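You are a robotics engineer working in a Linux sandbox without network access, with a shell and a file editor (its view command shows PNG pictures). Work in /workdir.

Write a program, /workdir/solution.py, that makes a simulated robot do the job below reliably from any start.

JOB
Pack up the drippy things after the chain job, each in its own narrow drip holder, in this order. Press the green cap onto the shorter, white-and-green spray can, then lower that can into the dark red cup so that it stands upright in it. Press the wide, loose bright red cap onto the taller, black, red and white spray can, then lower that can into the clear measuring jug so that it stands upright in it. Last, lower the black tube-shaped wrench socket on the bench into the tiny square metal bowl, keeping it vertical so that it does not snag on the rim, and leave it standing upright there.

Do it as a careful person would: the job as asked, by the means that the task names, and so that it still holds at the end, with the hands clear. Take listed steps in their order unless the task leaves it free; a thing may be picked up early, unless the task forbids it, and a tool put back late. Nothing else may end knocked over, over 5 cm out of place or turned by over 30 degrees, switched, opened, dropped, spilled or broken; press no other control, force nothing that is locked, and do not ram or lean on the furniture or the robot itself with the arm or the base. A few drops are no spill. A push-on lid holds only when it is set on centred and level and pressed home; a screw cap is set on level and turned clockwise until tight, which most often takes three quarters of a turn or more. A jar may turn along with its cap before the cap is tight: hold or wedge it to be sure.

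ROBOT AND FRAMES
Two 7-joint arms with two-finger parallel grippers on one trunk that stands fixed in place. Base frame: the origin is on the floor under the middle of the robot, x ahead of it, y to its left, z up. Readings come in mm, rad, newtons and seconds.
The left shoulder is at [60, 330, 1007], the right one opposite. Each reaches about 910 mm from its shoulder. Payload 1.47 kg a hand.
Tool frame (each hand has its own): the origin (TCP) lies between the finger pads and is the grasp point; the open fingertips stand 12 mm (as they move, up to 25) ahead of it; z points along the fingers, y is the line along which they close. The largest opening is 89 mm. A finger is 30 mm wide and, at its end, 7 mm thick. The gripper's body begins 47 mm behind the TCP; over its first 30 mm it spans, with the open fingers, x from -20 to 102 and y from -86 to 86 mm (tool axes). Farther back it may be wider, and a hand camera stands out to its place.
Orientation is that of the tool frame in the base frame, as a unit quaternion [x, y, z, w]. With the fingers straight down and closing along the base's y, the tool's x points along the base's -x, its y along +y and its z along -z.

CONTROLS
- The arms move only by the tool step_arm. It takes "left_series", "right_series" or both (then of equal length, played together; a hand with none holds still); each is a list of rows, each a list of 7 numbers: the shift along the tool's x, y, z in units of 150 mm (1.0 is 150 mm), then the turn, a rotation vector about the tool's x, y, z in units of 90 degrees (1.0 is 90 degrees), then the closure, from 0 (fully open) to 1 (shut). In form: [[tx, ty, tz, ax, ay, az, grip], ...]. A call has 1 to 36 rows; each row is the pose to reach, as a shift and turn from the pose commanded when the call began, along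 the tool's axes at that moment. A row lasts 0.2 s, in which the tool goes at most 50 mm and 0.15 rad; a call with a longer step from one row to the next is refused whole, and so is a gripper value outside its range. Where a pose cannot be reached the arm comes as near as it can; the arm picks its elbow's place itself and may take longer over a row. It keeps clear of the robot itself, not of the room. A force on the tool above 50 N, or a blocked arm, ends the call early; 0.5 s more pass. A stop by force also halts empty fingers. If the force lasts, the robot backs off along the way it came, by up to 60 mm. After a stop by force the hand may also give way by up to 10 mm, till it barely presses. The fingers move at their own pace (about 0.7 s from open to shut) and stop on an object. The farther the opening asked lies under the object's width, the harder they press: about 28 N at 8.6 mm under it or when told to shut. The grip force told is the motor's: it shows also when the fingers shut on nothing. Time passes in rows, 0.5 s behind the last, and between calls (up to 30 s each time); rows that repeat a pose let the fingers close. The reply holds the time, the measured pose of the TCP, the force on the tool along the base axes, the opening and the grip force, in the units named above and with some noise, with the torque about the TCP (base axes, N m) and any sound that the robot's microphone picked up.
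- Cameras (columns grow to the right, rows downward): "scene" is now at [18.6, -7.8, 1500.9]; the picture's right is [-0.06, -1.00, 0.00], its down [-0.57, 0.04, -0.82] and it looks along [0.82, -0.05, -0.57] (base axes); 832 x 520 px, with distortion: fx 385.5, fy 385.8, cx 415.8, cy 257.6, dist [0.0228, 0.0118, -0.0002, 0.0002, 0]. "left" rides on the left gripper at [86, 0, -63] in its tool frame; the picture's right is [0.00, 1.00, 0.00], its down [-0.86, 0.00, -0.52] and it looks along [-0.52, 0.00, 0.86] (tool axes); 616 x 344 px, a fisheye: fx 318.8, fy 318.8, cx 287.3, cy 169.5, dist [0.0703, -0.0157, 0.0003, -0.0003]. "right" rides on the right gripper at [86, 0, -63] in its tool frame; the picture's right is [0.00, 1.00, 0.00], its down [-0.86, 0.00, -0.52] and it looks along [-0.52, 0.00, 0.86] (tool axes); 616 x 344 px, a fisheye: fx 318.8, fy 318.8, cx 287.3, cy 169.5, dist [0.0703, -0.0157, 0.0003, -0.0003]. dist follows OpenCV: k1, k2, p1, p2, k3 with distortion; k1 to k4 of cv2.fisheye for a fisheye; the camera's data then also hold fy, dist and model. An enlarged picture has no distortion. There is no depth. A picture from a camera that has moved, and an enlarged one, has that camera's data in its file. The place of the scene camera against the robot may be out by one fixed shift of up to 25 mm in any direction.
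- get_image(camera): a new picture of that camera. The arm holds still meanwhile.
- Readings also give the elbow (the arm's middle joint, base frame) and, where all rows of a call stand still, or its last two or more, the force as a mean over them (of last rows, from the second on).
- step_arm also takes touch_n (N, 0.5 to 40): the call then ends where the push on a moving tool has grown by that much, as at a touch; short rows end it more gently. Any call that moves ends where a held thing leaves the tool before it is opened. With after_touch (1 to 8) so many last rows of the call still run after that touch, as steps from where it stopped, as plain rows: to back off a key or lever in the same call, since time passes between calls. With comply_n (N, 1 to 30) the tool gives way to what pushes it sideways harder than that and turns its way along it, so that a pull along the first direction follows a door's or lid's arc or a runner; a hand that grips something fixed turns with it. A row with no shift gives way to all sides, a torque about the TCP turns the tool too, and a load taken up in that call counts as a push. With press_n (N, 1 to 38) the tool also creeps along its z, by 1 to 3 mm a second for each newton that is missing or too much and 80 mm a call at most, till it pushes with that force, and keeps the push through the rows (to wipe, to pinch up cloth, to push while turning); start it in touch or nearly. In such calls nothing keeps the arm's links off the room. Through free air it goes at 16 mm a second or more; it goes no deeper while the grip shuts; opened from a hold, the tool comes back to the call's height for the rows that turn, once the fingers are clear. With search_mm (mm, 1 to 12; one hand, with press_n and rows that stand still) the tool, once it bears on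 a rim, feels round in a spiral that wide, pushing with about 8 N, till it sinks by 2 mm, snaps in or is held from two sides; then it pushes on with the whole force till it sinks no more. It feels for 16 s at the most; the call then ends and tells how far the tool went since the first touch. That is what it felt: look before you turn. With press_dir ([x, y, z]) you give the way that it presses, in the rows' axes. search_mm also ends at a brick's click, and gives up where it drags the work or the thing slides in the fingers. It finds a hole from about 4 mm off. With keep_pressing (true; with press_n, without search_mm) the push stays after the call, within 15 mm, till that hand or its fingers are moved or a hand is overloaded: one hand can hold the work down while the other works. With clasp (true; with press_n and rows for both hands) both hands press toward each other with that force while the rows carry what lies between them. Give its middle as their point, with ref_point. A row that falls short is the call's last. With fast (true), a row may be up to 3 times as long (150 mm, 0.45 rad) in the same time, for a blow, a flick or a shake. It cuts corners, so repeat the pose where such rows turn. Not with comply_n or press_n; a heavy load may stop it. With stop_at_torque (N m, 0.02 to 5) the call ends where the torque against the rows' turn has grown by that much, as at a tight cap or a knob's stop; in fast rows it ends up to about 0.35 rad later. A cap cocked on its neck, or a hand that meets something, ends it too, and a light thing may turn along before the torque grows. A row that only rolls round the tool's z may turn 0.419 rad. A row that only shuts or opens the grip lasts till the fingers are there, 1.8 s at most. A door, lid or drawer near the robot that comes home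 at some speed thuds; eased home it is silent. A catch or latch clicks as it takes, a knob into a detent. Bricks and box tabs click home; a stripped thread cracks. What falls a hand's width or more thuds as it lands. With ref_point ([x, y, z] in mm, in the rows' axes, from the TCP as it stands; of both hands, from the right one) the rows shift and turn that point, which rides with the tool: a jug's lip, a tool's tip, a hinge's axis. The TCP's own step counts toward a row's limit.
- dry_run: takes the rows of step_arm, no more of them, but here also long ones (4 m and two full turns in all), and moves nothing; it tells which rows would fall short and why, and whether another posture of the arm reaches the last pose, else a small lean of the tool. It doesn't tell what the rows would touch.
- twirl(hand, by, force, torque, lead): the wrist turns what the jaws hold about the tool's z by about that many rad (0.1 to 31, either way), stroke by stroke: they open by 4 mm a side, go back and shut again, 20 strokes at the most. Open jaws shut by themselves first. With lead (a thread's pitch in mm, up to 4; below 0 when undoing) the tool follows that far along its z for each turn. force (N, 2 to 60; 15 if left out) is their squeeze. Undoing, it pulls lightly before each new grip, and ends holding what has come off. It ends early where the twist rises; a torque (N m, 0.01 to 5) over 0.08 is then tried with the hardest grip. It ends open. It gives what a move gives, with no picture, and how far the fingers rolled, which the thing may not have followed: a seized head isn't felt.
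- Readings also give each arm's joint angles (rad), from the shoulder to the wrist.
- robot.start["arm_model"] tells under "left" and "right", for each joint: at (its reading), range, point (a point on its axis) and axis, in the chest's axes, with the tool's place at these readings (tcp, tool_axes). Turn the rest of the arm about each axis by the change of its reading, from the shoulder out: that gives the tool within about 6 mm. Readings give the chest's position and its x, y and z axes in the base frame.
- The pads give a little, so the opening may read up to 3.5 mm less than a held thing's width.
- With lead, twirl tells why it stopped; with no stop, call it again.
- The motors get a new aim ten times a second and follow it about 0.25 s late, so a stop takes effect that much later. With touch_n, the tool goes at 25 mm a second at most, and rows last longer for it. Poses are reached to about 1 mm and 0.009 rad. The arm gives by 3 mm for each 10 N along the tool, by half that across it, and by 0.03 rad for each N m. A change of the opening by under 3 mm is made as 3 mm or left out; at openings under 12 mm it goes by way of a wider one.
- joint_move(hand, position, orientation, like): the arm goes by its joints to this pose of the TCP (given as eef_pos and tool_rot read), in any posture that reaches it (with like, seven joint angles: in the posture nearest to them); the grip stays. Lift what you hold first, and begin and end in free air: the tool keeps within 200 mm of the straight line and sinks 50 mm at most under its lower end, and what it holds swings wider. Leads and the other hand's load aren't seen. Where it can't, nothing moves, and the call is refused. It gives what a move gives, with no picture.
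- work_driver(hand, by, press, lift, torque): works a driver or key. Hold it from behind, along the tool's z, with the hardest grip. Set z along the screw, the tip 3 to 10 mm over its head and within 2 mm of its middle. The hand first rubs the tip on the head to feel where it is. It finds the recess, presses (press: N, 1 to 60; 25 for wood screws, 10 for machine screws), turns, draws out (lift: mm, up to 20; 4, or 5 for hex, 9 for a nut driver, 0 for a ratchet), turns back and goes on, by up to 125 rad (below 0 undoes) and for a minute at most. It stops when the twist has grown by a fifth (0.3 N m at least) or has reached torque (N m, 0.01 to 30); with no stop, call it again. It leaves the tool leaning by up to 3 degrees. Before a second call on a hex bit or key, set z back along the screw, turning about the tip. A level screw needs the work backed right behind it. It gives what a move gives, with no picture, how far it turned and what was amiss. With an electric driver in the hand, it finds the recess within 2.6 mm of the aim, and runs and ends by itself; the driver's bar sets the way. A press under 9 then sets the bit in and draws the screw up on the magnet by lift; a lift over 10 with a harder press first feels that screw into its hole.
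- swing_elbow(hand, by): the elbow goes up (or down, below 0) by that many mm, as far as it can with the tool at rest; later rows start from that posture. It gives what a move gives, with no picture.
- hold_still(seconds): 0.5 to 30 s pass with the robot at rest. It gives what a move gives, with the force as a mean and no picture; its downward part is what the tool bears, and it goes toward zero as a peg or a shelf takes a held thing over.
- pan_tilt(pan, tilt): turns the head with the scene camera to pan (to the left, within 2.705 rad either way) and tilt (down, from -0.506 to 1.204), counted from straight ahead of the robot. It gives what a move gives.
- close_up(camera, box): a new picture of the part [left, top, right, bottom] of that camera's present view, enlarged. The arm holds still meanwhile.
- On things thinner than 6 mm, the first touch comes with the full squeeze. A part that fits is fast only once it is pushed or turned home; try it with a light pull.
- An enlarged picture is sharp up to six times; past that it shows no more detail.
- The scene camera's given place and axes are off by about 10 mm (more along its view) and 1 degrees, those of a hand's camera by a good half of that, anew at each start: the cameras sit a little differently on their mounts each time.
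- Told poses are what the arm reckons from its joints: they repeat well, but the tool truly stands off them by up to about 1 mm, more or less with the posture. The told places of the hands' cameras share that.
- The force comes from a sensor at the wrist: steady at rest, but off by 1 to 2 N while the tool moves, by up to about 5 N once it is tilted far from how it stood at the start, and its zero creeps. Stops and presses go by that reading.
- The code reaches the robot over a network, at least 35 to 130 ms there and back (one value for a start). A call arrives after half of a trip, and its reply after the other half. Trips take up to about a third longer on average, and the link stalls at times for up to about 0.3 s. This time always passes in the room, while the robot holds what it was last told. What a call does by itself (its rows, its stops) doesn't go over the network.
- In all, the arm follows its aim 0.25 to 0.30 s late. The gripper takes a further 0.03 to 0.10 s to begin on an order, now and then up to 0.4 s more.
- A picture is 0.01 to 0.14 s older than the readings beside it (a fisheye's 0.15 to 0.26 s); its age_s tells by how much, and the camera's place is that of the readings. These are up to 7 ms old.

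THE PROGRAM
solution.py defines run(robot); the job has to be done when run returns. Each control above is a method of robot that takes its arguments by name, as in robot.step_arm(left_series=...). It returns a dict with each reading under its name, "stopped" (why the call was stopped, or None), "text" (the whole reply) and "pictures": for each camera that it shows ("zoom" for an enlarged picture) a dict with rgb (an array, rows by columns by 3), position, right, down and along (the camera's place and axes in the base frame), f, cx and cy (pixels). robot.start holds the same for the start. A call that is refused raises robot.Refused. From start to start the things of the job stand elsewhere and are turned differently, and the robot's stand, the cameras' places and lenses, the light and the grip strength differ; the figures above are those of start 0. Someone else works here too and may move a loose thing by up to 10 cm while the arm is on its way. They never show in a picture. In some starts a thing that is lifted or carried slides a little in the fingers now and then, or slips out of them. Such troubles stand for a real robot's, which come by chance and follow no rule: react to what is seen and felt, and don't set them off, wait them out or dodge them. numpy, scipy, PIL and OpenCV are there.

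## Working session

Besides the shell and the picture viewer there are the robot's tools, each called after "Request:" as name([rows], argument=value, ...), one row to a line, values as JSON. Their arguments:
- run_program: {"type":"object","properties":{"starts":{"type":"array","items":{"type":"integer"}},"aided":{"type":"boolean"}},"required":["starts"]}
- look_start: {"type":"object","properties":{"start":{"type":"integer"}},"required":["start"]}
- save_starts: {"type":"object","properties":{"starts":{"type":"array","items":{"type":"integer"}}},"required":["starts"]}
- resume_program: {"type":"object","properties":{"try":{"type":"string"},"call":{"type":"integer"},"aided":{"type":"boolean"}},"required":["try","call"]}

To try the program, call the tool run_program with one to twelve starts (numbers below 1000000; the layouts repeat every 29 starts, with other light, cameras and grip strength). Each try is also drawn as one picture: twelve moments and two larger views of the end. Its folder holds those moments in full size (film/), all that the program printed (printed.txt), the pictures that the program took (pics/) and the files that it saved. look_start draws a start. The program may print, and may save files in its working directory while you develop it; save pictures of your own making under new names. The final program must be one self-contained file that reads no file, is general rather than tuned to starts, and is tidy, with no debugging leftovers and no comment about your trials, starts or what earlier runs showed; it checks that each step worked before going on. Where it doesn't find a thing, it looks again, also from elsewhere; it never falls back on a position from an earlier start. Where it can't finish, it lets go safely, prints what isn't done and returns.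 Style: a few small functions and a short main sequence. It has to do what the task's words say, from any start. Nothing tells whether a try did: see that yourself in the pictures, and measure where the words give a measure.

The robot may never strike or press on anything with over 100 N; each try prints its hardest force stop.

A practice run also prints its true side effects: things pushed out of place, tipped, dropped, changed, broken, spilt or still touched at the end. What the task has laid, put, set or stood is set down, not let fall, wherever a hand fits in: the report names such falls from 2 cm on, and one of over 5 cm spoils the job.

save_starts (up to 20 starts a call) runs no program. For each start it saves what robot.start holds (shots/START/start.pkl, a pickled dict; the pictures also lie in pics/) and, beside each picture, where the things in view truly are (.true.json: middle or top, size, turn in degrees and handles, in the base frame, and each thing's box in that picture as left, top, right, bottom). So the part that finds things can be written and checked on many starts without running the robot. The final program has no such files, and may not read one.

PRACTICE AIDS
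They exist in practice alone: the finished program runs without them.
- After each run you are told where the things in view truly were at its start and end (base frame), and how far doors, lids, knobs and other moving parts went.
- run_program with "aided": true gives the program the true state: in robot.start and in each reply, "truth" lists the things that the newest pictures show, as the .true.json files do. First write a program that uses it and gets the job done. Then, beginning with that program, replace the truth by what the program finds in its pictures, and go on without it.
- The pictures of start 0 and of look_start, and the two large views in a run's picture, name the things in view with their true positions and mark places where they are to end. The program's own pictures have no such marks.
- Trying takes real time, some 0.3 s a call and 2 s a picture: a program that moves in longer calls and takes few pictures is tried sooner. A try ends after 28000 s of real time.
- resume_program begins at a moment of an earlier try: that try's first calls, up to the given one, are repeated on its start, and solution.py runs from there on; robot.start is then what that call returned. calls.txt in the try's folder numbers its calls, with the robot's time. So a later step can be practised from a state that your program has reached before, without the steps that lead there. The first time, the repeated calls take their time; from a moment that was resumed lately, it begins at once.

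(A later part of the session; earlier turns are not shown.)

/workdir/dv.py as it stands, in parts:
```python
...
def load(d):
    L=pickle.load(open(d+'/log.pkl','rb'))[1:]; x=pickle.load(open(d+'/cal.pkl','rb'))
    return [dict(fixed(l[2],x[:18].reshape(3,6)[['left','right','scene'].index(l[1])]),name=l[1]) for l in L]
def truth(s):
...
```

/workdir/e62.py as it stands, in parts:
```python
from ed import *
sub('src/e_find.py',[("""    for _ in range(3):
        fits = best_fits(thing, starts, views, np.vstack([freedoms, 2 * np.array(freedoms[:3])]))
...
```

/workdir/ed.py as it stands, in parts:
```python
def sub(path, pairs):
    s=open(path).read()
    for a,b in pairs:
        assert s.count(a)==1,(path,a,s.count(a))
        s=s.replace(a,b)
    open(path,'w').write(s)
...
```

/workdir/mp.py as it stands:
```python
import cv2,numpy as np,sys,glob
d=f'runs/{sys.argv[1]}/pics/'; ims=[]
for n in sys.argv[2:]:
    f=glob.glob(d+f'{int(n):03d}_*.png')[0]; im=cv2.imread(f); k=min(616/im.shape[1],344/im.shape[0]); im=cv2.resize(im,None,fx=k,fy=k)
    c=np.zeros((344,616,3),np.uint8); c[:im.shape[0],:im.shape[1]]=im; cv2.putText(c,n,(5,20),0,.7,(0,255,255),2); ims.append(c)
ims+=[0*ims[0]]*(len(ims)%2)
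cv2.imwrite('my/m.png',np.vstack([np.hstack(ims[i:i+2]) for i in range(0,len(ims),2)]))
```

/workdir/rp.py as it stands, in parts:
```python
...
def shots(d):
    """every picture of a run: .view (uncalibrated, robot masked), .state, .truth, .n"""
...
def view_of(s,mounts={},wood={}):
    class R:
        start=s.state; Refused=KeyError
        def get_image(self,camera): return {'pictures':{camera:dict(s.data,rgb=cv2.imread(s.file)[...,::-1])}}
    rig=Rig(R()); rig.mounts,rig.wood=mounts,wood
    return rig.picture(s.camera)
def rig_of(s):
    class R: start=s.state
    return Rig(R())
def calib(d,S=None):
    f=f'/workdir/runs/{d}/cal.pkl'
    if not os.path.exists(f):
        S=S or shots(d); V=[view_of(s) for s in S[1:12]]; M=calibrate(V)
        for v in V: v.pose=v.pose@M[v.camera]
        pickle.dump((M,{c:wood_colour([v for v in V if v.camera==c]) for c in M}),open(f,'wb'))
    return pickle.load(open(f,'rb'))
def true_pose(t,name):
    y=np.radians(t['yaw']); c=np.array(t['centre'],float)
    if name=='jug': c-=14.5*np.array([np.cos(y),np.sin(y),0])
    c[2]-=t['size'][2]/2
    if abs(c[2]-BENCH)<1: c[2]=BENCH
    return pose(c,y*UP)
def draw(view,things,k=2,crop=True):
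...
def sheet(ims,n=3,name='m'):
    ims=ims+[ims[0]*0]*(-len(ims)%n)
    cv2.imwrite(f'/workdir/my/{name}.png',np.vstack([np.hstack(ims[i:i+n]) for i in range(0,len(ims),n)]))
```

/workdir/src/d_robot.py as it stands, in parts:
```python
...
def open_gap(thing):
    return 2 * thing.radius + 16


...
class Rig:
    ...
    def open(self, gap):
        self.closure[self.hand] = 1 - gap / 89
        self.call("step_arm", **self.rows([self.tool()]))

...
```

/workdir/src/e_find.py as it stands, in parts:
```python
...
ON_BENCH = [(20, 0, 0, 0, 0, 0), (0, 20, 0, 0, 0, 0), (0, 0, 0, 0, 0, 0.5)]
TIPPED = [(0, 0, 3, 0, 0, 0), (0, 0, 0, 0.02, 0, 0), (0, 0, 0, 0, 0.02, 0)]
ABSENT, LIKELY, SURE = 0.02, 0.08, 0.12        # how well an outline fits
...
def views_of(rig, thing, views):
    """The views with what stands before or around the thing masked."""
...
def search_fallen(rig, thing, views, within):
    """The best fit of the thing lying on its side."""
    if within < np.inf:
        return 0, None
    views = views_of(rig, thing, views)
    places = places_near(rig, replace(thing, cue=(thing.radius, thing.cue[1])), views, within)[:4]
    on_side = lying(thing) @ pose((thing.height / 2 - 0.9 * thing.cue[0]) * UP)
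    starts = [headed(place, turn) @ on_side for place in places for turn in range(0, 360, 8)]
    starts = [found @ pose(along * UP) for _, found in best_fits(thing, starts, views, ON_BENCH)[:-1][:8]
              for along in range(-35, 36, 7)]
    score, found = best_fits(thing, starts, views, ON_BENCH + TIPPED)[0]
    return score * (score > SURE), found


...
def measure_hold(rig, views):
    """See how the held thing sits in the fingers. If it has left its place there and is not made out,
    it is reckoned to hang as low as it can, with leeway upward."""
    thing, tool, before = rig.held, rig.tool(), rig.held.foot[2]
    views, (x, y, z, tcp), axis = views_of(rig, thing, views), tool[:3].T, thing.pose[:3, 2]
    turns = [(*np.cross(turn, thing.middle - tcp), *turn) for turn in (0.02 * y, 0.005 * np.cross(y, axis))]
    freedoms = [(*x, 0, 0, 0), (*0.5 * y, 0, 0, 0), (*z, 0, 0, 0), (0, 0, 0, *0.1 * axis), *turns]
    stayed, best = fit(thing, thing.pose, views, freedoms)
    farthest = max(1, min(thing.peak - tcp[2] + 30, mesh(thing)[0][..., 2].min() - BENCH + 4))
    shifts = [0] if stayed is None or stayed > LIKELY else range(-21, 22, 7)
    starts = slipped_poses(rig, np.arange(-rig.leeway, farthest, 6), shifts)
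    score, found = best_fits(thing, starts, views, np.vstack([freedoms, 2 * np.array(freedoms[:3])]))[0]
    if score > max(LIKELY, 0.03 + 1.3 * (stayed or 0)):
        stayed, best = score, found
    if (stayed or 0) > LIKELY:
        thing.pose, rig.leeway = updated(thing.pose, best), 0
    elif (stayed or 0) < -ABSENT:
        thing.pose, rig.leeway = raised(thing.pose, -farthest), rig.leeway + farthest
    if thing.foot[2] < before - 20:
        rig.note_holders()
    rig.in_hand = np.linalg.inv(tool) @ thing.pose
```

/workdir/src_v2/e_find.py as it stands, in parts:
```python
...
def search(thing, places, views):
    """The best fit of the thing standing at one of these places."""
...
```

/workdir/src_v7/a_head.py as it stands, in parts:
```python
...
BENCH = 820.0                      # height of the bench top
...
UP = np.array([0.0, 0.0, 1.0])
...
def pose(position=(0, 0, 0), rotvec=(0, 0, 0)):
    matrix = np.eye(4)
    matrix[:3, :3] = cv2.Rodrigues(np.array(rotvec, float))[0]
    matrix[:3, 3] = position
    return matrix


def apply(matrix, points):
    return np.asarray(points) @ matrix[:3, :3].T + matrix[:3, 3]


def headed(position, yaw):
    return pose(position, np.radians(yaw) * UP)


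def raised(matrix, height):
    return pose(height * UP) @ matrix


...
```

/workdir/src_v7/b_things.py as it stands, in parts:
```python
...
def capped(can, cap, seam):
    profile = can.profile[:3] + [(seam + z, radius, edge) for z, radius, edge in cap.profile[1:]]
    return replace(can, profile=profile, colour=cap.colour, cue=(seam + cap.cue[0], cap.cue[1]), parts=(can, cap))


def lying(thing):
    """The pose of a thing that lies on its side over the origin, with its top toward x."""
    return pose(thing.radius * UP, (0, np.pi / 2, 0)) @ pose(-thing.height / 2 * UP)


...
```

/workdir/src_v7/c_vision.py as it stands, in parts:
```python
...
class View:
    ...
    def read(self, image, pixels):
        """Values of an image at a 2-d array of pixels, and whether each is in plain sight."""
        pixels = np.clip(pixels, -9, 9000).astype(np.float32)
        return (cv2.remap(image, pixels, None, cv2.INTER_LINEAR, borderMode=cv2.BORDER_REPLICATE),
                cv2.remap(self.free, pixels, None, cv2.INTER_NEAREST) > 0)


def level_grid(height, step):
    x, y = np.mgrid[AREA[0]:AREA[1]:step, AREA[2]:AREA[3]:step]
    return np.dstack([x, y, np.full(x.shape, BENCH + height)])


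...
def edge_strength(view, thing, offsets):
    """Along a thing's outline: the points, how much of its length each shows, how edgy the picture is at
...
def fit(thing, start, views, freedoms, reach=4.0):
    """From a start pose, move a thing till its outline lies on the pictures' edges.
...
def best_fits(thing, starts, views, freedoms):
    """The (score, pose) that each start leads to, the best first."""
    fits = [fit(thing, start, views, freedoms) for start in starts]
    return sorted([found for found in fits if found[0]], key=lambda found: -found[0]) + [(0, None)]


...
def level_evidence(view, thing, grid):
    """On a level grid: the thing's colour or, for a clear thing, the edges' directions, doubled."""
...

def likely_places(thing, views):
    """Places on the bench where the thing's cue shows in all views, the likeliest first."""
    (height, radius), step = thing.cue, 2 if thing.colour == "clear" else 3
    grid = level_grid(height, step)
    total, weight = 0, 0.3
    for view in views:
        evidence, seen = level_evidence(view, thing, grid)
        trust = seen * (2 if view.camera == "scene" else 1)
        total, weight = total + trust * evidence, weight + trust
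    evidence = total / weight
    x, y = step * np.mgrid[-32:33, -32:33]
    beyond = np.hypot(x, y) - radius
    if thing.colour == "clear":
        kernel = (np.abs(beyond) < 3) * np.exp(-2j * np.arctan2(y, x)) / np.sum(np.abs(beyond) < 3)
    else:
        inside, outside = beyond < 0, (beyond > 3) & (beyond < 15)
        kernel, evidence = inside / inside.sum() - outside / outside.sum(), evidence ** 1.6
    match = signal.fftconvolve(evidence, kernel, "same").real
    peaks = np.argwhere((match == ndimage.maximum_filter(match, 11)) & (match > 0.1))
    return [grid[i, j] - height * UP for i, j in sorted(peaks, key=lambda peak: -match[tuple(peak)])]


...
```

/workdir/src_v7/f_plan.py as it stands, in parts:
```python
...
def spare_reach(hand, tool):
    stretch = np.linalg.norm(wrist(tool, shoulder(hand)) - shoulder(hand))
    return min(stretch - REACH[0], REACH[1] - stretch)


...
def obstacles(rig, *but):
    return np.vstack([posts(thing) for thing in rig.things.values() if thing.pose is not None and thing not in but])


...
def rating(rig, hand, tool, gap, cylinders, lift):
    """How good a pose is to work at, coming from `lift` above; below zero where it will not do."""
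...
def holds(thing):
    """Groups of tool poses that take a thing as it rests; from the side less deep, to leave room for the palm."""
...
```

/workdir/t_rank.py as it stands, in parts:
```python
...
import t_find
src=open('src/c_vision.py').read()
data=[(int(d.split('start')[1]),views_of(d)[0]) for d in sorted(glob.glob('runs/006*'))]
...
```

```bash
cd /workdir && for s in 226 218 229 233 240 116; do echo "== $s"; grep -E "HARNESS|hold short|TROUBLE|carry short|NOPLAN|plan short|seat short" runs/045_start$s/log.txt | cut -c1-175 | head -34; done
```

```text
== 226
[99] plan short can [460.3, 214.3, 926.0] right lean 68.0 yaw 50.0
[116] hold short can [0.05, 0.08, 0.07, 0.06] grip [-3.9, -4.5, 105.9] tilt 0.1 err [-0.0, 0.8, 0.1] truetilt 0
[119] hold short can [0.06, 0.09, 0.08, 0.08] grip [-3.9, -4.5, 105.9] tilt 0.1 err [-0.0, 0.8, 0.1] truetilt 0
[120] seat short can [757.7, 71.1, 824.0] up 1.0 lean 68.1 yaw 10.0
[120] carry short can [467.0, 218.8, 947.3] [564.2, 169.8, 952.8] [668.5, 116.7, 962.8] foot 55 {} room 82
[124] HARNESS slide, blind 0
[126] TROUBLE the short can has left the fingers
[162] plan short can [773.3, 176.7, 859.7] left lean 0.0 yaw 29.4
[178] hold short can [0.11, 0.13, 0.13, 0.13] grip [-6.0, 2.1, 93.4] tilt 89.6 err [-0.4, 0.9, 1.5] truetilt 90 axis [0.9, 0.5, 0.0]
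[179] seat short can [700.0, 200.0, 820.0] up 1.0 lean 89.8 yaw -80.0
[179] carry short can [768.5, 172.2, 895.7] [734.7, 186.9, 948.5] [700.0, 200.0, 952.8] foot 47 {} room 26
[183] hold short can [0.16, 0.17, 0.17, 0.16] grip [-6.0, 2.2, 93.2] tilt 0.3 err [-0.7, 0.8, -0.1] truetilt 0
[194] plan short can [693.8, 201.5, 926.0] left lean 68.0 yaw -10.0
[210] hold short can [0.15, 0.16, 0.16, 0.12] grip [-4.3, -5.4, 105.2] tilt 0.0 err [-2.0, 0.1, 0.4] truetilt 0
[213] hold short can [0.15, 0.16, 0.15, 0.12] grip [-4.2, -5.4, 105.1] tilt 0.1 err [-2.0, 0.2, 0.5] truetilt 0
[214] seat short can [738.0, -4.2, 824.0] up 1.0 lean 67.9 yaw -30.1
[214] carry short can [700.0, 200.2, 952.8] [708.5, 154.8, 952.8] [717.0, 109.3, 952.8] foot 45 {} room 66
[218] hold short can [0.16, 0.16, 0.15, 0.11] grip [-4.1, -5.4, 104.9] tilt 0.2 err [-2.2, 0.8, 0.5] truetilt 0
[218] carry short can [716.8, 109.8, 953.3] [728.2, 48.7, 967.3] [738.0, -4.7, 967.3] foot 60 {'cup': -78} room 32
[222] hold short can [0.16, 0.16, 0.16, 0.12] grip [-4.1, -5.4, 105.0] tilt 0.1 err [-1.4, 1.2, 0.7] truetilt 0
[226] TROUBLE no free way
[226] TROUBLE no free way
== 218
[60] TROUBLE the green cap has left the fingers
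[157] plan short can [494.5, 254.0, 926.0] left lean 68.0 yaw 40.0
[173] hold short can [0.15, 0.16, 0.15, 0.15] grip [-4.9, -3.8, 107.2] tilt 0.1 err [0.9, 0.6, 1.2] truetilt 0
[176] hold short can [0.14, 0.16, 0.15, 0.14] grip [-4.8, -3.6, 107.6] tilt 0.1 err [0.8, 0.3, 0.8] truetilt 0
[177] seat short can [783.6, 11.3, 824.0] up 1.0 lean 68.0 yaw -20.1
[177] carry short can [499.8, 257.3, 947.2] [682.8, 265.0, 952.8] [780.8, 118.0, 962.8] foot 55 {} room 17
[181] HARNESS slide, blind 0
[183] TROUBLE the short can has left the fingers
[218] NOPLAN short can 650
[218] NOPLAN short can 90
[218] NOPLAN short can 122
[218] TROUBLE no way to take the short can
[223] NOPLAN short can 650
[223] NOPLAN short can 90
[223] NOPLAN short can 122
[223] TROUBLE no way to take the short can
[228] NOPLAN short can 650
[228] NOPLAN short can 90
[228] NOPLAN short can 122
[228] TROUBLE no way to take the short can
[233] NOPLAN short can 650
[233] NOPLAN short can 90
[233] NOPLAN short can 122
[233] TROUBLE no way to take the short can
[238] NOPLAN short can 650
[238] NOPLAN short can 90
[238] NOPLAN short can 122
[238] TROUBLE no way to take the short can
[243] NOPLAN short can 650
[243] NOPLAN short can 90
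[243] NOPLAN short can 122
[243] TROUBLE no way to take the short can
== 229
[84] plan short can [672.4, 238.4, 926.0] left lean 68.0 yaw -10.0
[101] hold short can [0.19, 0.19, 0.18, 0.13] grip [-5.9, 1.1, 106.4] tilt 0.3 err [-0.8, -0.7, 0.6] truetilt 0
[104] hold short can [0.18, 0.19, 0.18, 0.13] grip [-5.8, 1.2, 106.4] tilt 0.5 err [-1.1, -0.7, 0.6] truetilt 0
[105] seat short can [704.9, 111.3, 824.0] up 1.0 lean 68.6 yaw -60.0
[105] carry short can [678.9, 236.3, 947.1] [680.5, 229.3, 956.2] [683.5, 215.3, 962.9] foot 55 {} room 49
[109] HARNESS slide, blind 1
[112] hold short can [-0.06] grip [-6.3, 1.3, 166.0] tilt 0.5 err [-8.1, 1.4, -3.7] truetilt 0
[112] carry short can [691.9, 212.4, 913.9] [696.5, 178.5, 965.9] [704.6, 111.2, 967.3] foot 60 {'cup': -78} room 8
[116] hold short can [-0.03, 0.18, 0.17, 0.17] grip [-12.8, 3.1, 162.5] tilt 0.6 err [-1.3, -0.4, 0.1] truetilt 0
== 233
[82] plan short can [518.5, 182.8, 926.0] right lean 68.0 yaw 40.0
[99] hold short can [0.13, 0.14, 0.13, 0.11] grip [-4.6, -4.6, 106.1] tilt 0.3 err [-0.2, -0.3, 0.6] truetilt 0
[102] hold short can [0.14, 0.15, 0.14, 0.14] grip [-4.6, -4.5, 105.8] tilt 0.4 err [-0.2, -0.4, 0.9] truetilt 0
[103] seat short can [788.2, 124.1, 824.0] up 1.0 lean 68.3 yaw 20.0
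[103] carry short can [524.8, 187.6, 947.7] [604.7, 168.4, 952.8] [692.5, 147.3, 962.9] foot 55 {} room 82
[107] HARNESS slide, blind 1
[110] hold short can [-0.09] grip [-4.6, -4.8, 165.8] tilt 0.3 err [-5.6, -1.2, -4.8] truetilt 1
[110] carry short can [700.4, 151.8, 913.8] [730.0, 142.6, 967.3] [789.2, 124.0, 967.3] foot 60 {'cup': -78} room 20
[114] hold short can [None, -0.01, -0.01, -0.01] grip [-4.6, -4.8, 165.8] tilt 0.3 err [-5.4, -1.1, -4.9] truetilt 1
[114] TROUBLE the short can is not made out in the fingers
[118] seat short can [700.0, 200.0, 820.0] up 1.0 lean 68.3 yaw 40.0
[118] carry short can [789.6, 123.9, 967.3] [737.4, 168.4, 967.3] [700.0, 200.0, 952.8] foot 60 {'cup': -77} room 42
[122] hold short can [-0.05, 0.21, 0.2, 0.2] grip [-13.3, -12.0, 163.4] tilt 3.1 err [0.8, 1.6, -2.4] truetilt 1
[161] plan short can [692.4, 201.5, 926.0] left lean 68.0 yaw -10.0
[177] hold short can [0.16, 0.17, 0.17, 0.14] grip [-6.4, 1.2, 106.0] tilt 0.3 err [-1.7, -0.2, 0.2] truetilt 0
[180] hold short can [0.16, 0.17, 0.17, 0.13] grip [-6.4, 1.3, 106.0] tilt 0.4 err [-1.7, -0.3, 0.2] truetilt 0
[181] seat short can [788.3, 123.9, 824.0] up 1.0 lean 68.3 yaw -20.0
[181] carry short can [698.4, 199.7, 947.4] [704.4, 194.6, 956.2] [716.4, 184.5, 962.9] foot 55 {} room 66
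[185] hold short can [0.14, 0.15, 0.14, 0.12] grip [-6.3, 1.3, 106.0] tilt 0.3 err [-2.2, -0.4, -0.1] truetilt 0
[185] carry short can [715.8, 184.6, 963.7] [759.3, 148.1, 967.3] [788.3, 123.7, 967.3] foot 60 {'cup': -78} room 21
[189] hold short can [0.2, 0.2, 0.2, 0.17] grip [-6.3, 1.5, 106.2] tilt 0.2 err [-2.0, 0.6, -0.5] truetilt 0
== 240
[97] plan short can [667.1, 209.5, 926.0] left lean 68.0 yaw -10.0
[114] hold short can [0.16, 0.17, 0.16, 0.15] grip [-6.1, 1.3, 106.0] tilt 0.2 err [0.2, -0.6, 0.6] truetilt 0
[117] hold short can [0.17, 0.17, 0.17, 0.15] grip [-6.0, 1.3, 105.8] tilt 0.3 err [0.1, -0.6, 0.9] truetilt 0
[118] seat short can [722.5, 41.1, 824.0] up 1.0 lean 68.4 yaw -20.1
[118] carry short can [674.1, 208.5, 947.7] [682.2, 180.6, 952.8] [692.3, 145.7, 962.8] foot 55 {} room 98
[122] HARNESS slide, blind 99
[125] hold short can [-0.06] grip [-6.4, 1.0, 165.1] tilt 0.5 err [6.0, -0.1, -5.7] truetilt 1
[125] TROUBLE no free way
[129] seat short can [722.9, 41.1, 824.0] up 1.0 lean 68.4 yaw -40.1
[133] hold short can [0.09] grip [-6.1, 0.9, 164.9] tilt 0.4 err [6.0, -0.1, -5.9] truetilt 1
[133] carry short can [701.0, 143.9, 962.8] [712.8, 89.0, 967.3] [722.9, 41.1, 967.3] foot 60 {'cup': -78} room 81
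[137] hold short can [0.06] grip [-6.1, 0.9, 164.9] tilt 0.4 err [5.7, -3.0, -5.4] truetilt 1
== 116
[83] plan short can [644.6, 157.6, 926.0] left lean 68.0 yaw -20.0
[100] hold short can [0.16, 0.19, 0.18, 0.17] grip [-6.1, 2.3, 105.8] tilt 0.2 err [-0.6, -0.6, 0.8] truetilt 0
[103] hold short can [0.19, 0.19, 0.19, 0.17] grip [-5.9, 2.0, 105.2] tilt 0.2 err [-0.8, -0.4, 1.3] truetilt 0
[104] seat short can [796.0, 74.6, 824.0] up 1.0 lean 68.2 yaw -20.1
[104] carry short can [650.3, 155.6, 952.8] [685.0, 136.3, 952.8] [712.7, 120.9, 962.8] foot 55 {} room 82
[108] HARNESS slide, blind 99
[110] TROUBLE the short can has left the fingers
[146] NOPLAN short can 390
[147] plan short can [797.9, 162.0, 854.0] left lean 23.0 yaw -2.4
[161] TROUBLE the short can has left the fingers
[196] NOPLAN short can 390
[197] plan short can [804.1, 176.3, 853.7] left lean 23.0 yaw -0.0
[213] hold short can [0.18] grip [-1.8, -0.2, 50.7] tilt 90.0 err [0.0, 0.2, 2.4] truetilt 92 axis [1.0, -0.0, -0.0]
[214] seat short can [606.1, 476.0, 852.7] up 0.0 lean 23.0 yaw -59.9
[214] carry short can [839.8, 175.2, 949.4] [693.8, 248.2, 907.1] [650.0, 400.0, 897.6] foot 42 {} room 53
[218] hold short can [0.29] grip [-2.4, -0.2, 50.8] tilt 90.8 err [1.0, 0.9, 1.8] truetilt 92 axis [0.5, -0.9, -0.0]
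[229] plan short can [662.5, 376.1, 854.5] left lean -23.0 yaw -60.1
[239] TROUBLE the hand met something beside the short can
[246] plan short can [651.1, 394.2, 854.8] left lean 23.0 yaw 119.9
[262] hold short can [0.25, 0.26, 0.26, 0.24] grip [-2.0, 0.2, 93.8] tilt 90.1 err [0.3, 0.9, 1.2] truetilt 90 axis [0.5, -0.9, -0.0]
[263] seat short can [600.0, 100.0, 820.0] up 1.0 lean -67.2 yaw 59.8
[263] carry short can [647.7, 398.0, 896.8] [624.0, 246.2, 950.3] [600.0, 100.0, 952.8] foot 52 {'socket': 4} room 22
[267] hold short can [0.17, 0.17, 0.17, 0.16] grip [-1.8, 0.4, 93.8] tilt 0.2 err [0.4, 0.7, -0.4] truetilt 0
[278] plan short can [594.8, 101.6, 926.0] left lean 68.0 yaw -20.0
[294] hold short can [0.12, 0.14, 0.14, 0.1] grip [1.4, -6.5, 105.5] tilt 0.1 err [-1.1, -0.7, 0.9] truetilt 0
[297] hold short can [0.13, 0.14, 0.14, 0.11] grip [1.5, -6.2, 105.1] tilt 0.1 err [-1.2, -0.5, 1.2] truetilt 0
[298] seat short can [829.5, 32.7, 824.0] up 1.0 lean 68.3 yaw -20.1
[298] carry short can [600.8, 99.5, 952.8] [669.4, 79.5, 952.8] [738.0, 59.4, 962.8] foot 55 {'bowl': 8} room 89
[302] hold short can [0.2, 0.21, 0.2, 0.15] grip [1.6, -6.1, 104.9] tilt 0.2 err [-1.3, -0.1, 1.5] truetilt 0
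[302] carry short can [737.7, 59.9, 963.3] [793.2, 43.0, 967.3] [830.2, 31.6, 967.3] foot 60 {'cup': -78} room 20
[306] hold short can [0.21, 0.2, 0.2, 0.15] grip [1.6, -6.0, 104.8] tilt 0.2 err [-0.8, -0.0, 2.0] truetilt 0
```

View /workdir/runs/045_start218/film.png

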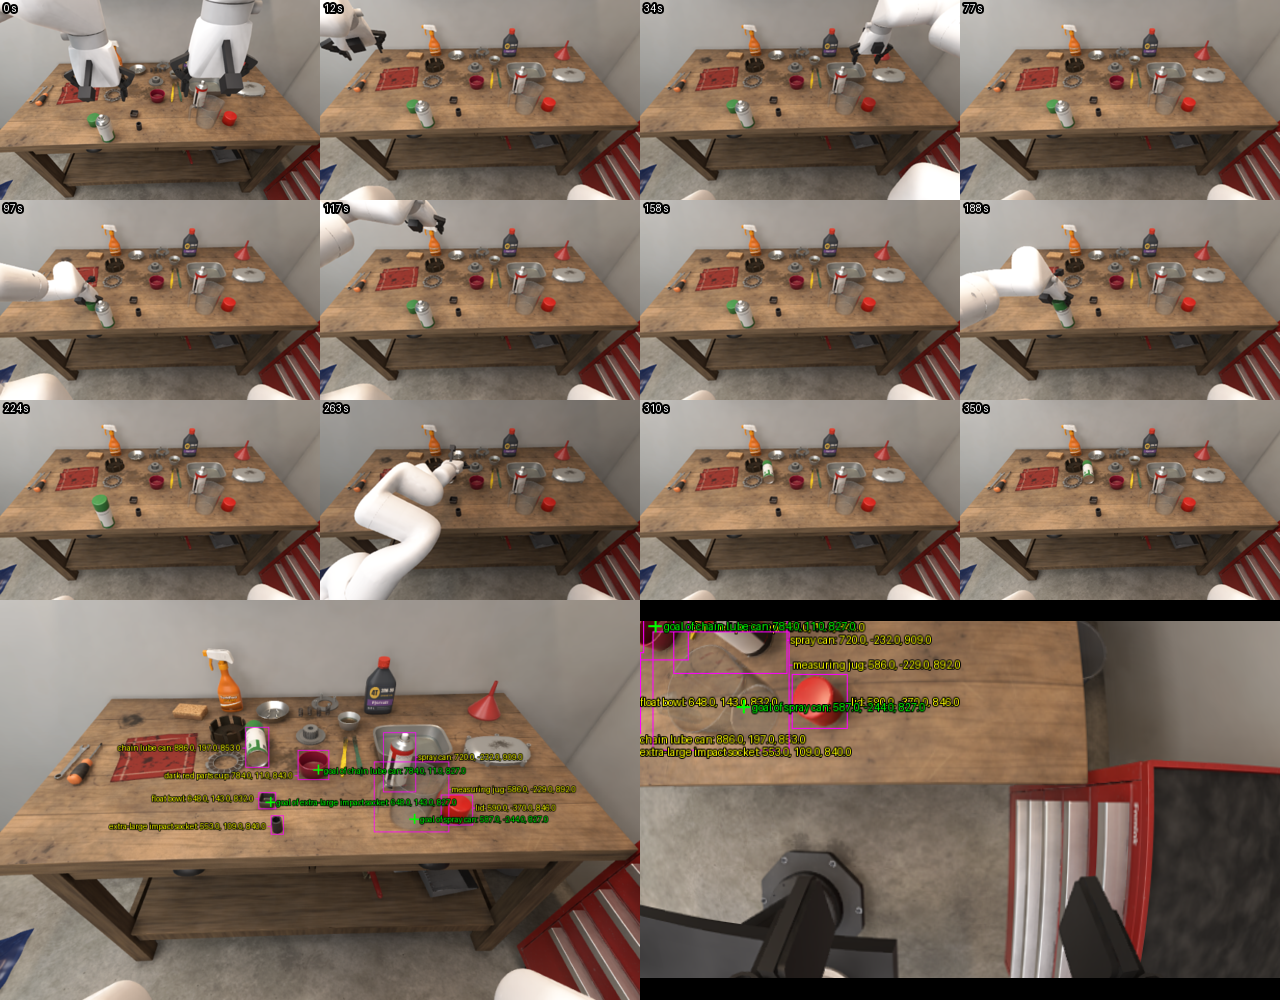

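```bash
cd /workdir && grep -E "find short" runs/045_start218/log.txt | tail -3 | cut -c1-200; cat > t56.py <<'E'
from rp import *
import re
d='045_start218'; S=shots(d); M,W=calib(d,S); s=S[-1]; rig=rig_of(s); T=rig.things
st,rec=pickle.load(open(f'runs/{d}/rec.pkl','rb')); rig.robot.start=dict(st); 
for k,t in T.items():
    if k in s.truth and s.truth[k]['tilt']<5: t.pose=true_pose(s.truth[k],k); t.missing=False
th=T['short can']=capped(T['short can'],T.pop('green cap'),130)
print(s.truth['short can'])
l=[l for l in open(f'runs/{d}/log.txt') if 'find short' in l][-1]
foot=np.array(eval(re.search(r'\((\[.*?\])',l)[1])); ax=np.array(eval(re.search(r'axis (\[.*?\])',l)[1]))
th.pose=headed((0,0,BENCH),np.degrees(np.arctan2(ax[1],ax[0])))@lying(th); th.pose[:3,3]=foot; th.missing=False
print(th.foot,th.top)
cyl=obstacles(rig,th)
for g in holds(th):
    for take in g:
        for hand in ['left']:
            r=rating(rig,hand,take,open_gap(th),cyl,70)
            lean=np.degrees(np.arctan2(take[:3,2]@np.cross(UP,take[:3,1]),-take[2,2])); yaw=np.degrees(np.arctan2(take[0,1],-take[1,1]))
            sp=spare_reach(hand,take)
            if sp>-25: print(take[:3,3],f'lean {lean:.0f} yaw {yaw:.0f} roll {take[2,1]:.2f} spare {sp:.0f} {spare_reach(hand,raised(take,70)):.0f} rating {r:.1f}')
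E
python t56.py; grep -E "dry" runs/045_start218/log.txt | tail -3 | cut -c1-200; python mp.py 045_start218 $(ls runs/045_start218/pics | grep zoom.png | tail -2 | cut -c1-3)
```

```text
[237] find short can  ([1056.7, 235.2, 852.2], 89.8) [0.28] err [91.8, 20.1, -0.4] truetilt 90 axis [-1.0, -0.2, 0.0]
[242] find short can  ([1056.6, 235.2, 852.2], 89.7) [0.27] err [91.7, 20.0, -0.4] truetilt 90 axis [-1.0, -0.2, 0.0]
[247] find short can  ([1056.6, 235.2, 852.2], 89.7) [0.27] err [91.6, 20.0, -0.4] truetilt 90 axis [-1.0, -0.2, 0.0]
{'name': 'chain lube can', 'centre': [886.0, 197.0, 853.0], 'size': [66.0, 66.0, 162.0], 'yaw': -80.0, 'tilt': 90, 'foot_top_z': [807.0, 900.0]}
[1056.6  235.2  852.2] [884.41 200.76 852.2 ]
```

View /workdir/my/m.png

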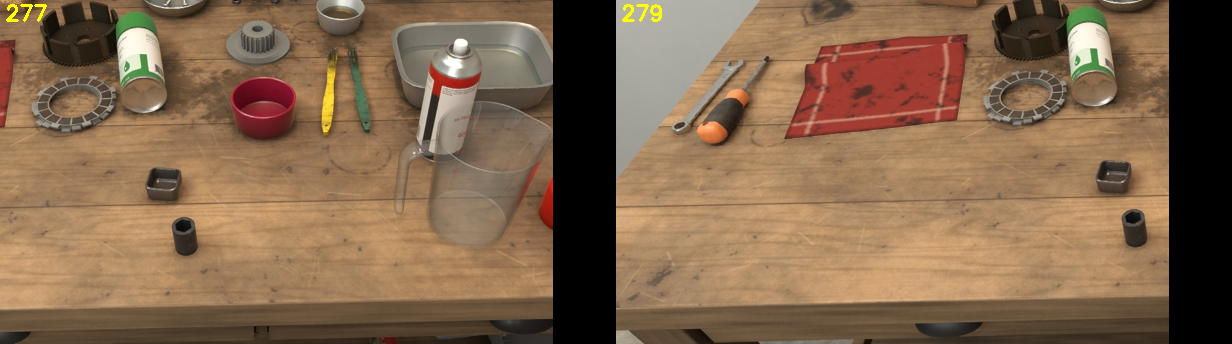

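```bash
cd /workdir && grep -E "find short" runs/045_start218/log.txt | tail -8 | head -3 | cut -c1-200; cat > t57.py <<'E'
from rp import *
d='045_start218'; S=shots(d); M,W=calib(d,S); V=[s for s in S if 183<s.n<=218]; print([(s.n,s.camera) for s in V])
rig=rig_of(V[-1]); T=rig.things; s=V[-1]
for k,t in T.items():
    if k in s.truth and s.truth[k]['tilt']<5: t.pose=true_pose(s.truth[k],k); t.missing=False
th=T['short can']=capped(T['short can'],T.pop('green cap'),130); th.missing=True; th.pose=pose((780,118,BENCH))
views=views_of(rig,th,[view_of(v,M,W) for v in V])
good=headed((0,0,BENCH),11.3)@lying(th); good[:3,3]=(807,181,852.5)
bad=headed((0,0,BENCH),191.3)@lying(th); bad[:3,3]=(1056.6,235.2,852.2)
ims=[]
for p in (good,bad):
    sc,f=fit(th,p,views,ON_BENCH+TIPPED); print(sc,f[:3,3],[ (lambda r:None if r is None else round(r,2))(fit(th,f,[v],np.array(ON_BENCH)*.01)[0]) for v in views])
    print([round(float(edge_strength(v,replace(th,pose=f),np.arange(-14,14.1,.25,np.float32))[1].sum())) for v in views])
    ims+=[draw(views[i],[replace(th,pose=f)]) for i in (1,3,5,9)]
print(likely_places(replace(th,cue=(th.radius,th.cue[1])),views)[:5])
print(search_fallen(rig,th,views,np.inf))
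sheet(ims,4)
E
python t57.py
```

```text
[166] find short can  ([500.8, 257.5, 820.0], 0.0) [0.29] err [-0.2, -0.5, 0.0] truetilt 0
[217] find short can  ([1058.1, 230.6, 852.2], 89.9) [0.0, 0.28, 0.27, 0.27] err [92.6, 18.2, -0.7] truetilt 90 axis [-1.0, -0.2, 0.0]
[222] find short can  ([1056.9, 235.2, 852.3], 89.9) [0.28] err [92.0, 20.1, -0.5] truetilt 90 axis [-1.0, -0.2, 0.0]
[(187, 'scene'), (188, 'scene'), (189, 'scene'), (192, 'left'), (195, 'left'), (198, 'left'), (201, 'left'), (206, 'right'), (209, 'right'), (212, 'right'), (215, 'right')]
0.24649500460795593 [806.53 182.61 852.67] [None, 0.23, 0.24, 0.19, None, 0.23, 0.24, None, None, 0.16, None]
[0, 177, 177, 171, 0, 179, 133, 29, 0, 152, 0]
0.2712256463220724 [1057.68  230.55  852.44] [None, 0.27, 0.27, 0.21, None, 0.22, 0.22, None, None, 0.19, None]
[0, 120, 117, 111, 0, 116, 75, 0, 0, 97, 0]
[array([976., 218., 820.]), array([856., 197., 820.])]
(0, None)
```

View /workdir/my/m.png

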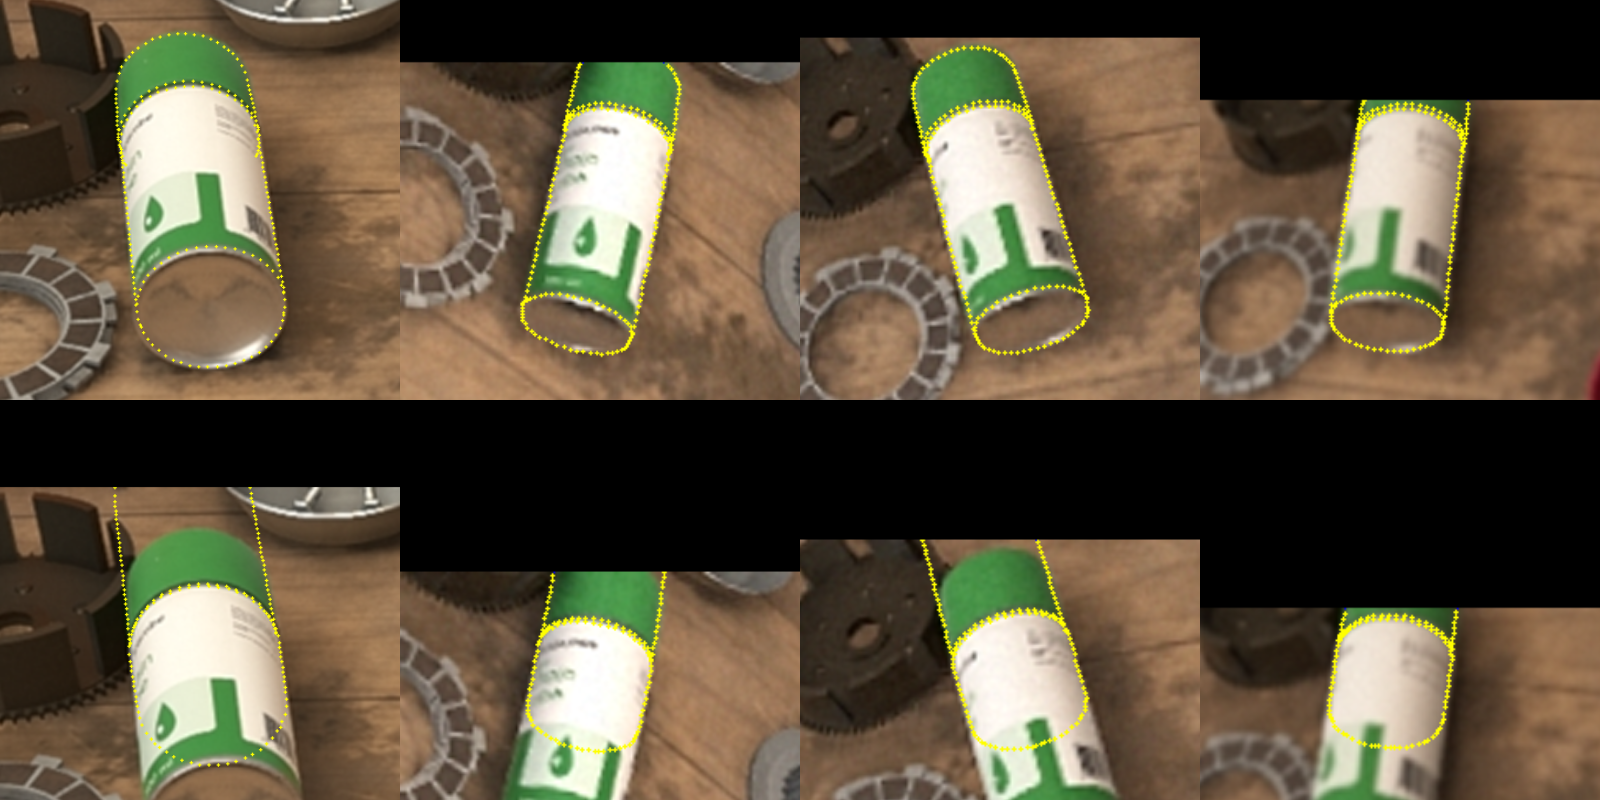

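```bash
cd /workdir && cat > t58.py <<'E'
from rp import *
import re
from multiprocessing import Pool
def cases():
    out=[]
    for f in sorted(glob.glob('runs/0[234]*/log.txt')):
        d=f[5:-8]; seen=set()
        if not os.path.exists(f'runs/{d}/rec.pkl'): continue
        for l in open(f):
            m=re.search(r'\[(\d+)\] find (green cap|red cap|short can|tall can|socket) .* truetilt (\d+)',l)
            if m and 80<int(m[3])<100: out.append((d,int(m[1]),m[2]))
    return out
def one(args):
    d,items=args; S=shots(d); res=[]
    for n,name in items:
        V=[s for s in S if s.n<=n][-11:]
        if [s.camera for s in V]!=['scene']*3+['left']*4+['right']*4 or n-V[-1].n>4: continue
        M,W=calib(d,S); s=V[-1]; rig=rig_of(s); rig.front=450; T=rig.things
        for k,t in T.items():
            if k in s.truth and s.truth[k]['tilt']<5: t.pose=true_pose(s.truth[k],k); t.missing=False
        for can,cap,seam in(('short can','green cap',130),('tall can','red cap',147.5)):
            if re.search(rf'\[(\d+)\] plan {can}',open(f'runs/{d}/log.txt').read()) and int(re.search(rf'\[(\d+)\] plan {can}',open(f'runs/{d}/log.txt').read())[1])<n and name!=cap:
                T[can]=capped(T[can],T.pop(cap),seam)
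        if name not in T: continue
        th=T[name]; th.missing=True; th.pose=pose((600,0,BENCH)); tr=s.truth[name]
        sc,f=search_fallen(rig,th,[view_of(v,M,W) for v in V],np.inf)
        e=None if f is None else round(float(np.linalg.norm(apply(f,tr['size'][2]/2*UP)-tr['centre'])),1)
        res.append((d,n,name,bool(th.parts),round(sc,2),e,None if f is None else round(float(np.degrees(np.arctan2(f[1,2],f[0,2]))))))
    return res
if __name__=='__main__':
    C={}
    for d,n,name in cases(): C.setdefault(d,[]).append((n,name))
    R=sum(Pool(os.cpu_count()).map(one,list(C.items()),1),[])
    pickle.dump(R,open(sys.argv[1],'wb')); print(len(R))
E
time python t58.py my/old58.pkl
cat > e63.py <<'E'
from ed import *
sub('src/c_vision.py',[("""def likely_places(thing, views):
    \"\"\"Places on the bench where the thing's cue shows in all views, the likeliest first.\"\"\"
    (height, radius), step = thing.cue, 2 if thing.colour == "clear" else 3
    grid = level_grid(height, step)
    total, weight = 0, 0.3
    for view in views:
        evidence, seen = level_evidence(view, thing, grid)
        trust = seen * (2 if view.camera == "scene" else 1)
        total, weight = total + trust * evidence, weight + trust
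    evidence = total / weight
""","""def joint_evidence(views, thing, grid):
    total, weight = 0, 0.3
    for view in views:
        evidence, seen = level_evidence(view, thing, grid)
        trust = seen * (2 if view.camera == "scene" else 1)
        total, weight = total + trust * evidence, weight + trust
    return total / weight


def lying_fits(thing, starts, views, freedoms):
    \"\"\"A lying thing's outline is much the same end for end, so the colour where its cue should be counts too.\"\"\"
    fits = best_fits(thing, starts, views, freedoms)[:-1]
    if not fits:
        return []
    spots = np.array([[apply(place, thing.cue[0] * UP) + thing.cue[1] * UP for _, place in fits]])
    merits = np.add([score for score, _ in fits], 0.1 * joint_evidence(views, thing, spots)[0])
    return [fits[i] for i in np.argsort(-merits)]


def likely_places(thing, views):
    \"\"\"Places on the bench where the thing's cue shows in all views, the likeliest first.\"\"\"
    (height, radius), step = thing.cue, 2 if thing.colour == "clear" else 3
    grid = level_grid(height, step)
    evidence = joint_evidence(views, thing, grid)
""")])
sub('src/e_find.py',[("""for _, found in best_fits(thing, starts, views, ON_BENCH)[:-1][:8]""","""for _, found in lying_fits(thing, starts, views, ON_BENCH)[:8]"""),
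("""    score, found = best_fits(thing, starts, views, ON_BENCH + TIPPED)[0]
""","""    score, found = [*lying_fits(thing, starts, views, ON_BENCH + TIPPED), (0, None)][0]
"""),
("""    shifts = [0] if stayed is None or stayed > LIKELY else range(-21, 22, 7)
""","""    shifts = range(-21, 22, 7) if rig.leeway or (stayed or 1) < LIKELY else [0]
""")])
E
python e63.py; ./build.sh; time python t58.py my/new58.pkl; python - <<'E'
import pickle
A,B=[pickle.load(open(f'my/{k}58.pkl','rb')) for k in('old','new')]
for a,b in zip(A,B): print(a[:4],a[4:],b[4:], '<<<' if (a[5] or 99)>4 or (b[5] or 99)>4 or abs((a[6] or 0)-(b[6] or 0))>10 else '')
E
```

```text
Still running in the background as job /tmp/bash_jobs.1000/0f492723418d (pid 15077).
```

```bash
cd /workdir && cat /tmp/bash_jobs.1000/0f492723418d/stdout /tmp/bash_jobs.1000/0f492723418d/stderr; nproc; ls my/*58*
```

```text
151
1517 solution.py

real	15m48.827s
user	30m32.466s
sys	0m33.606s
2
my/old58.pkl
```

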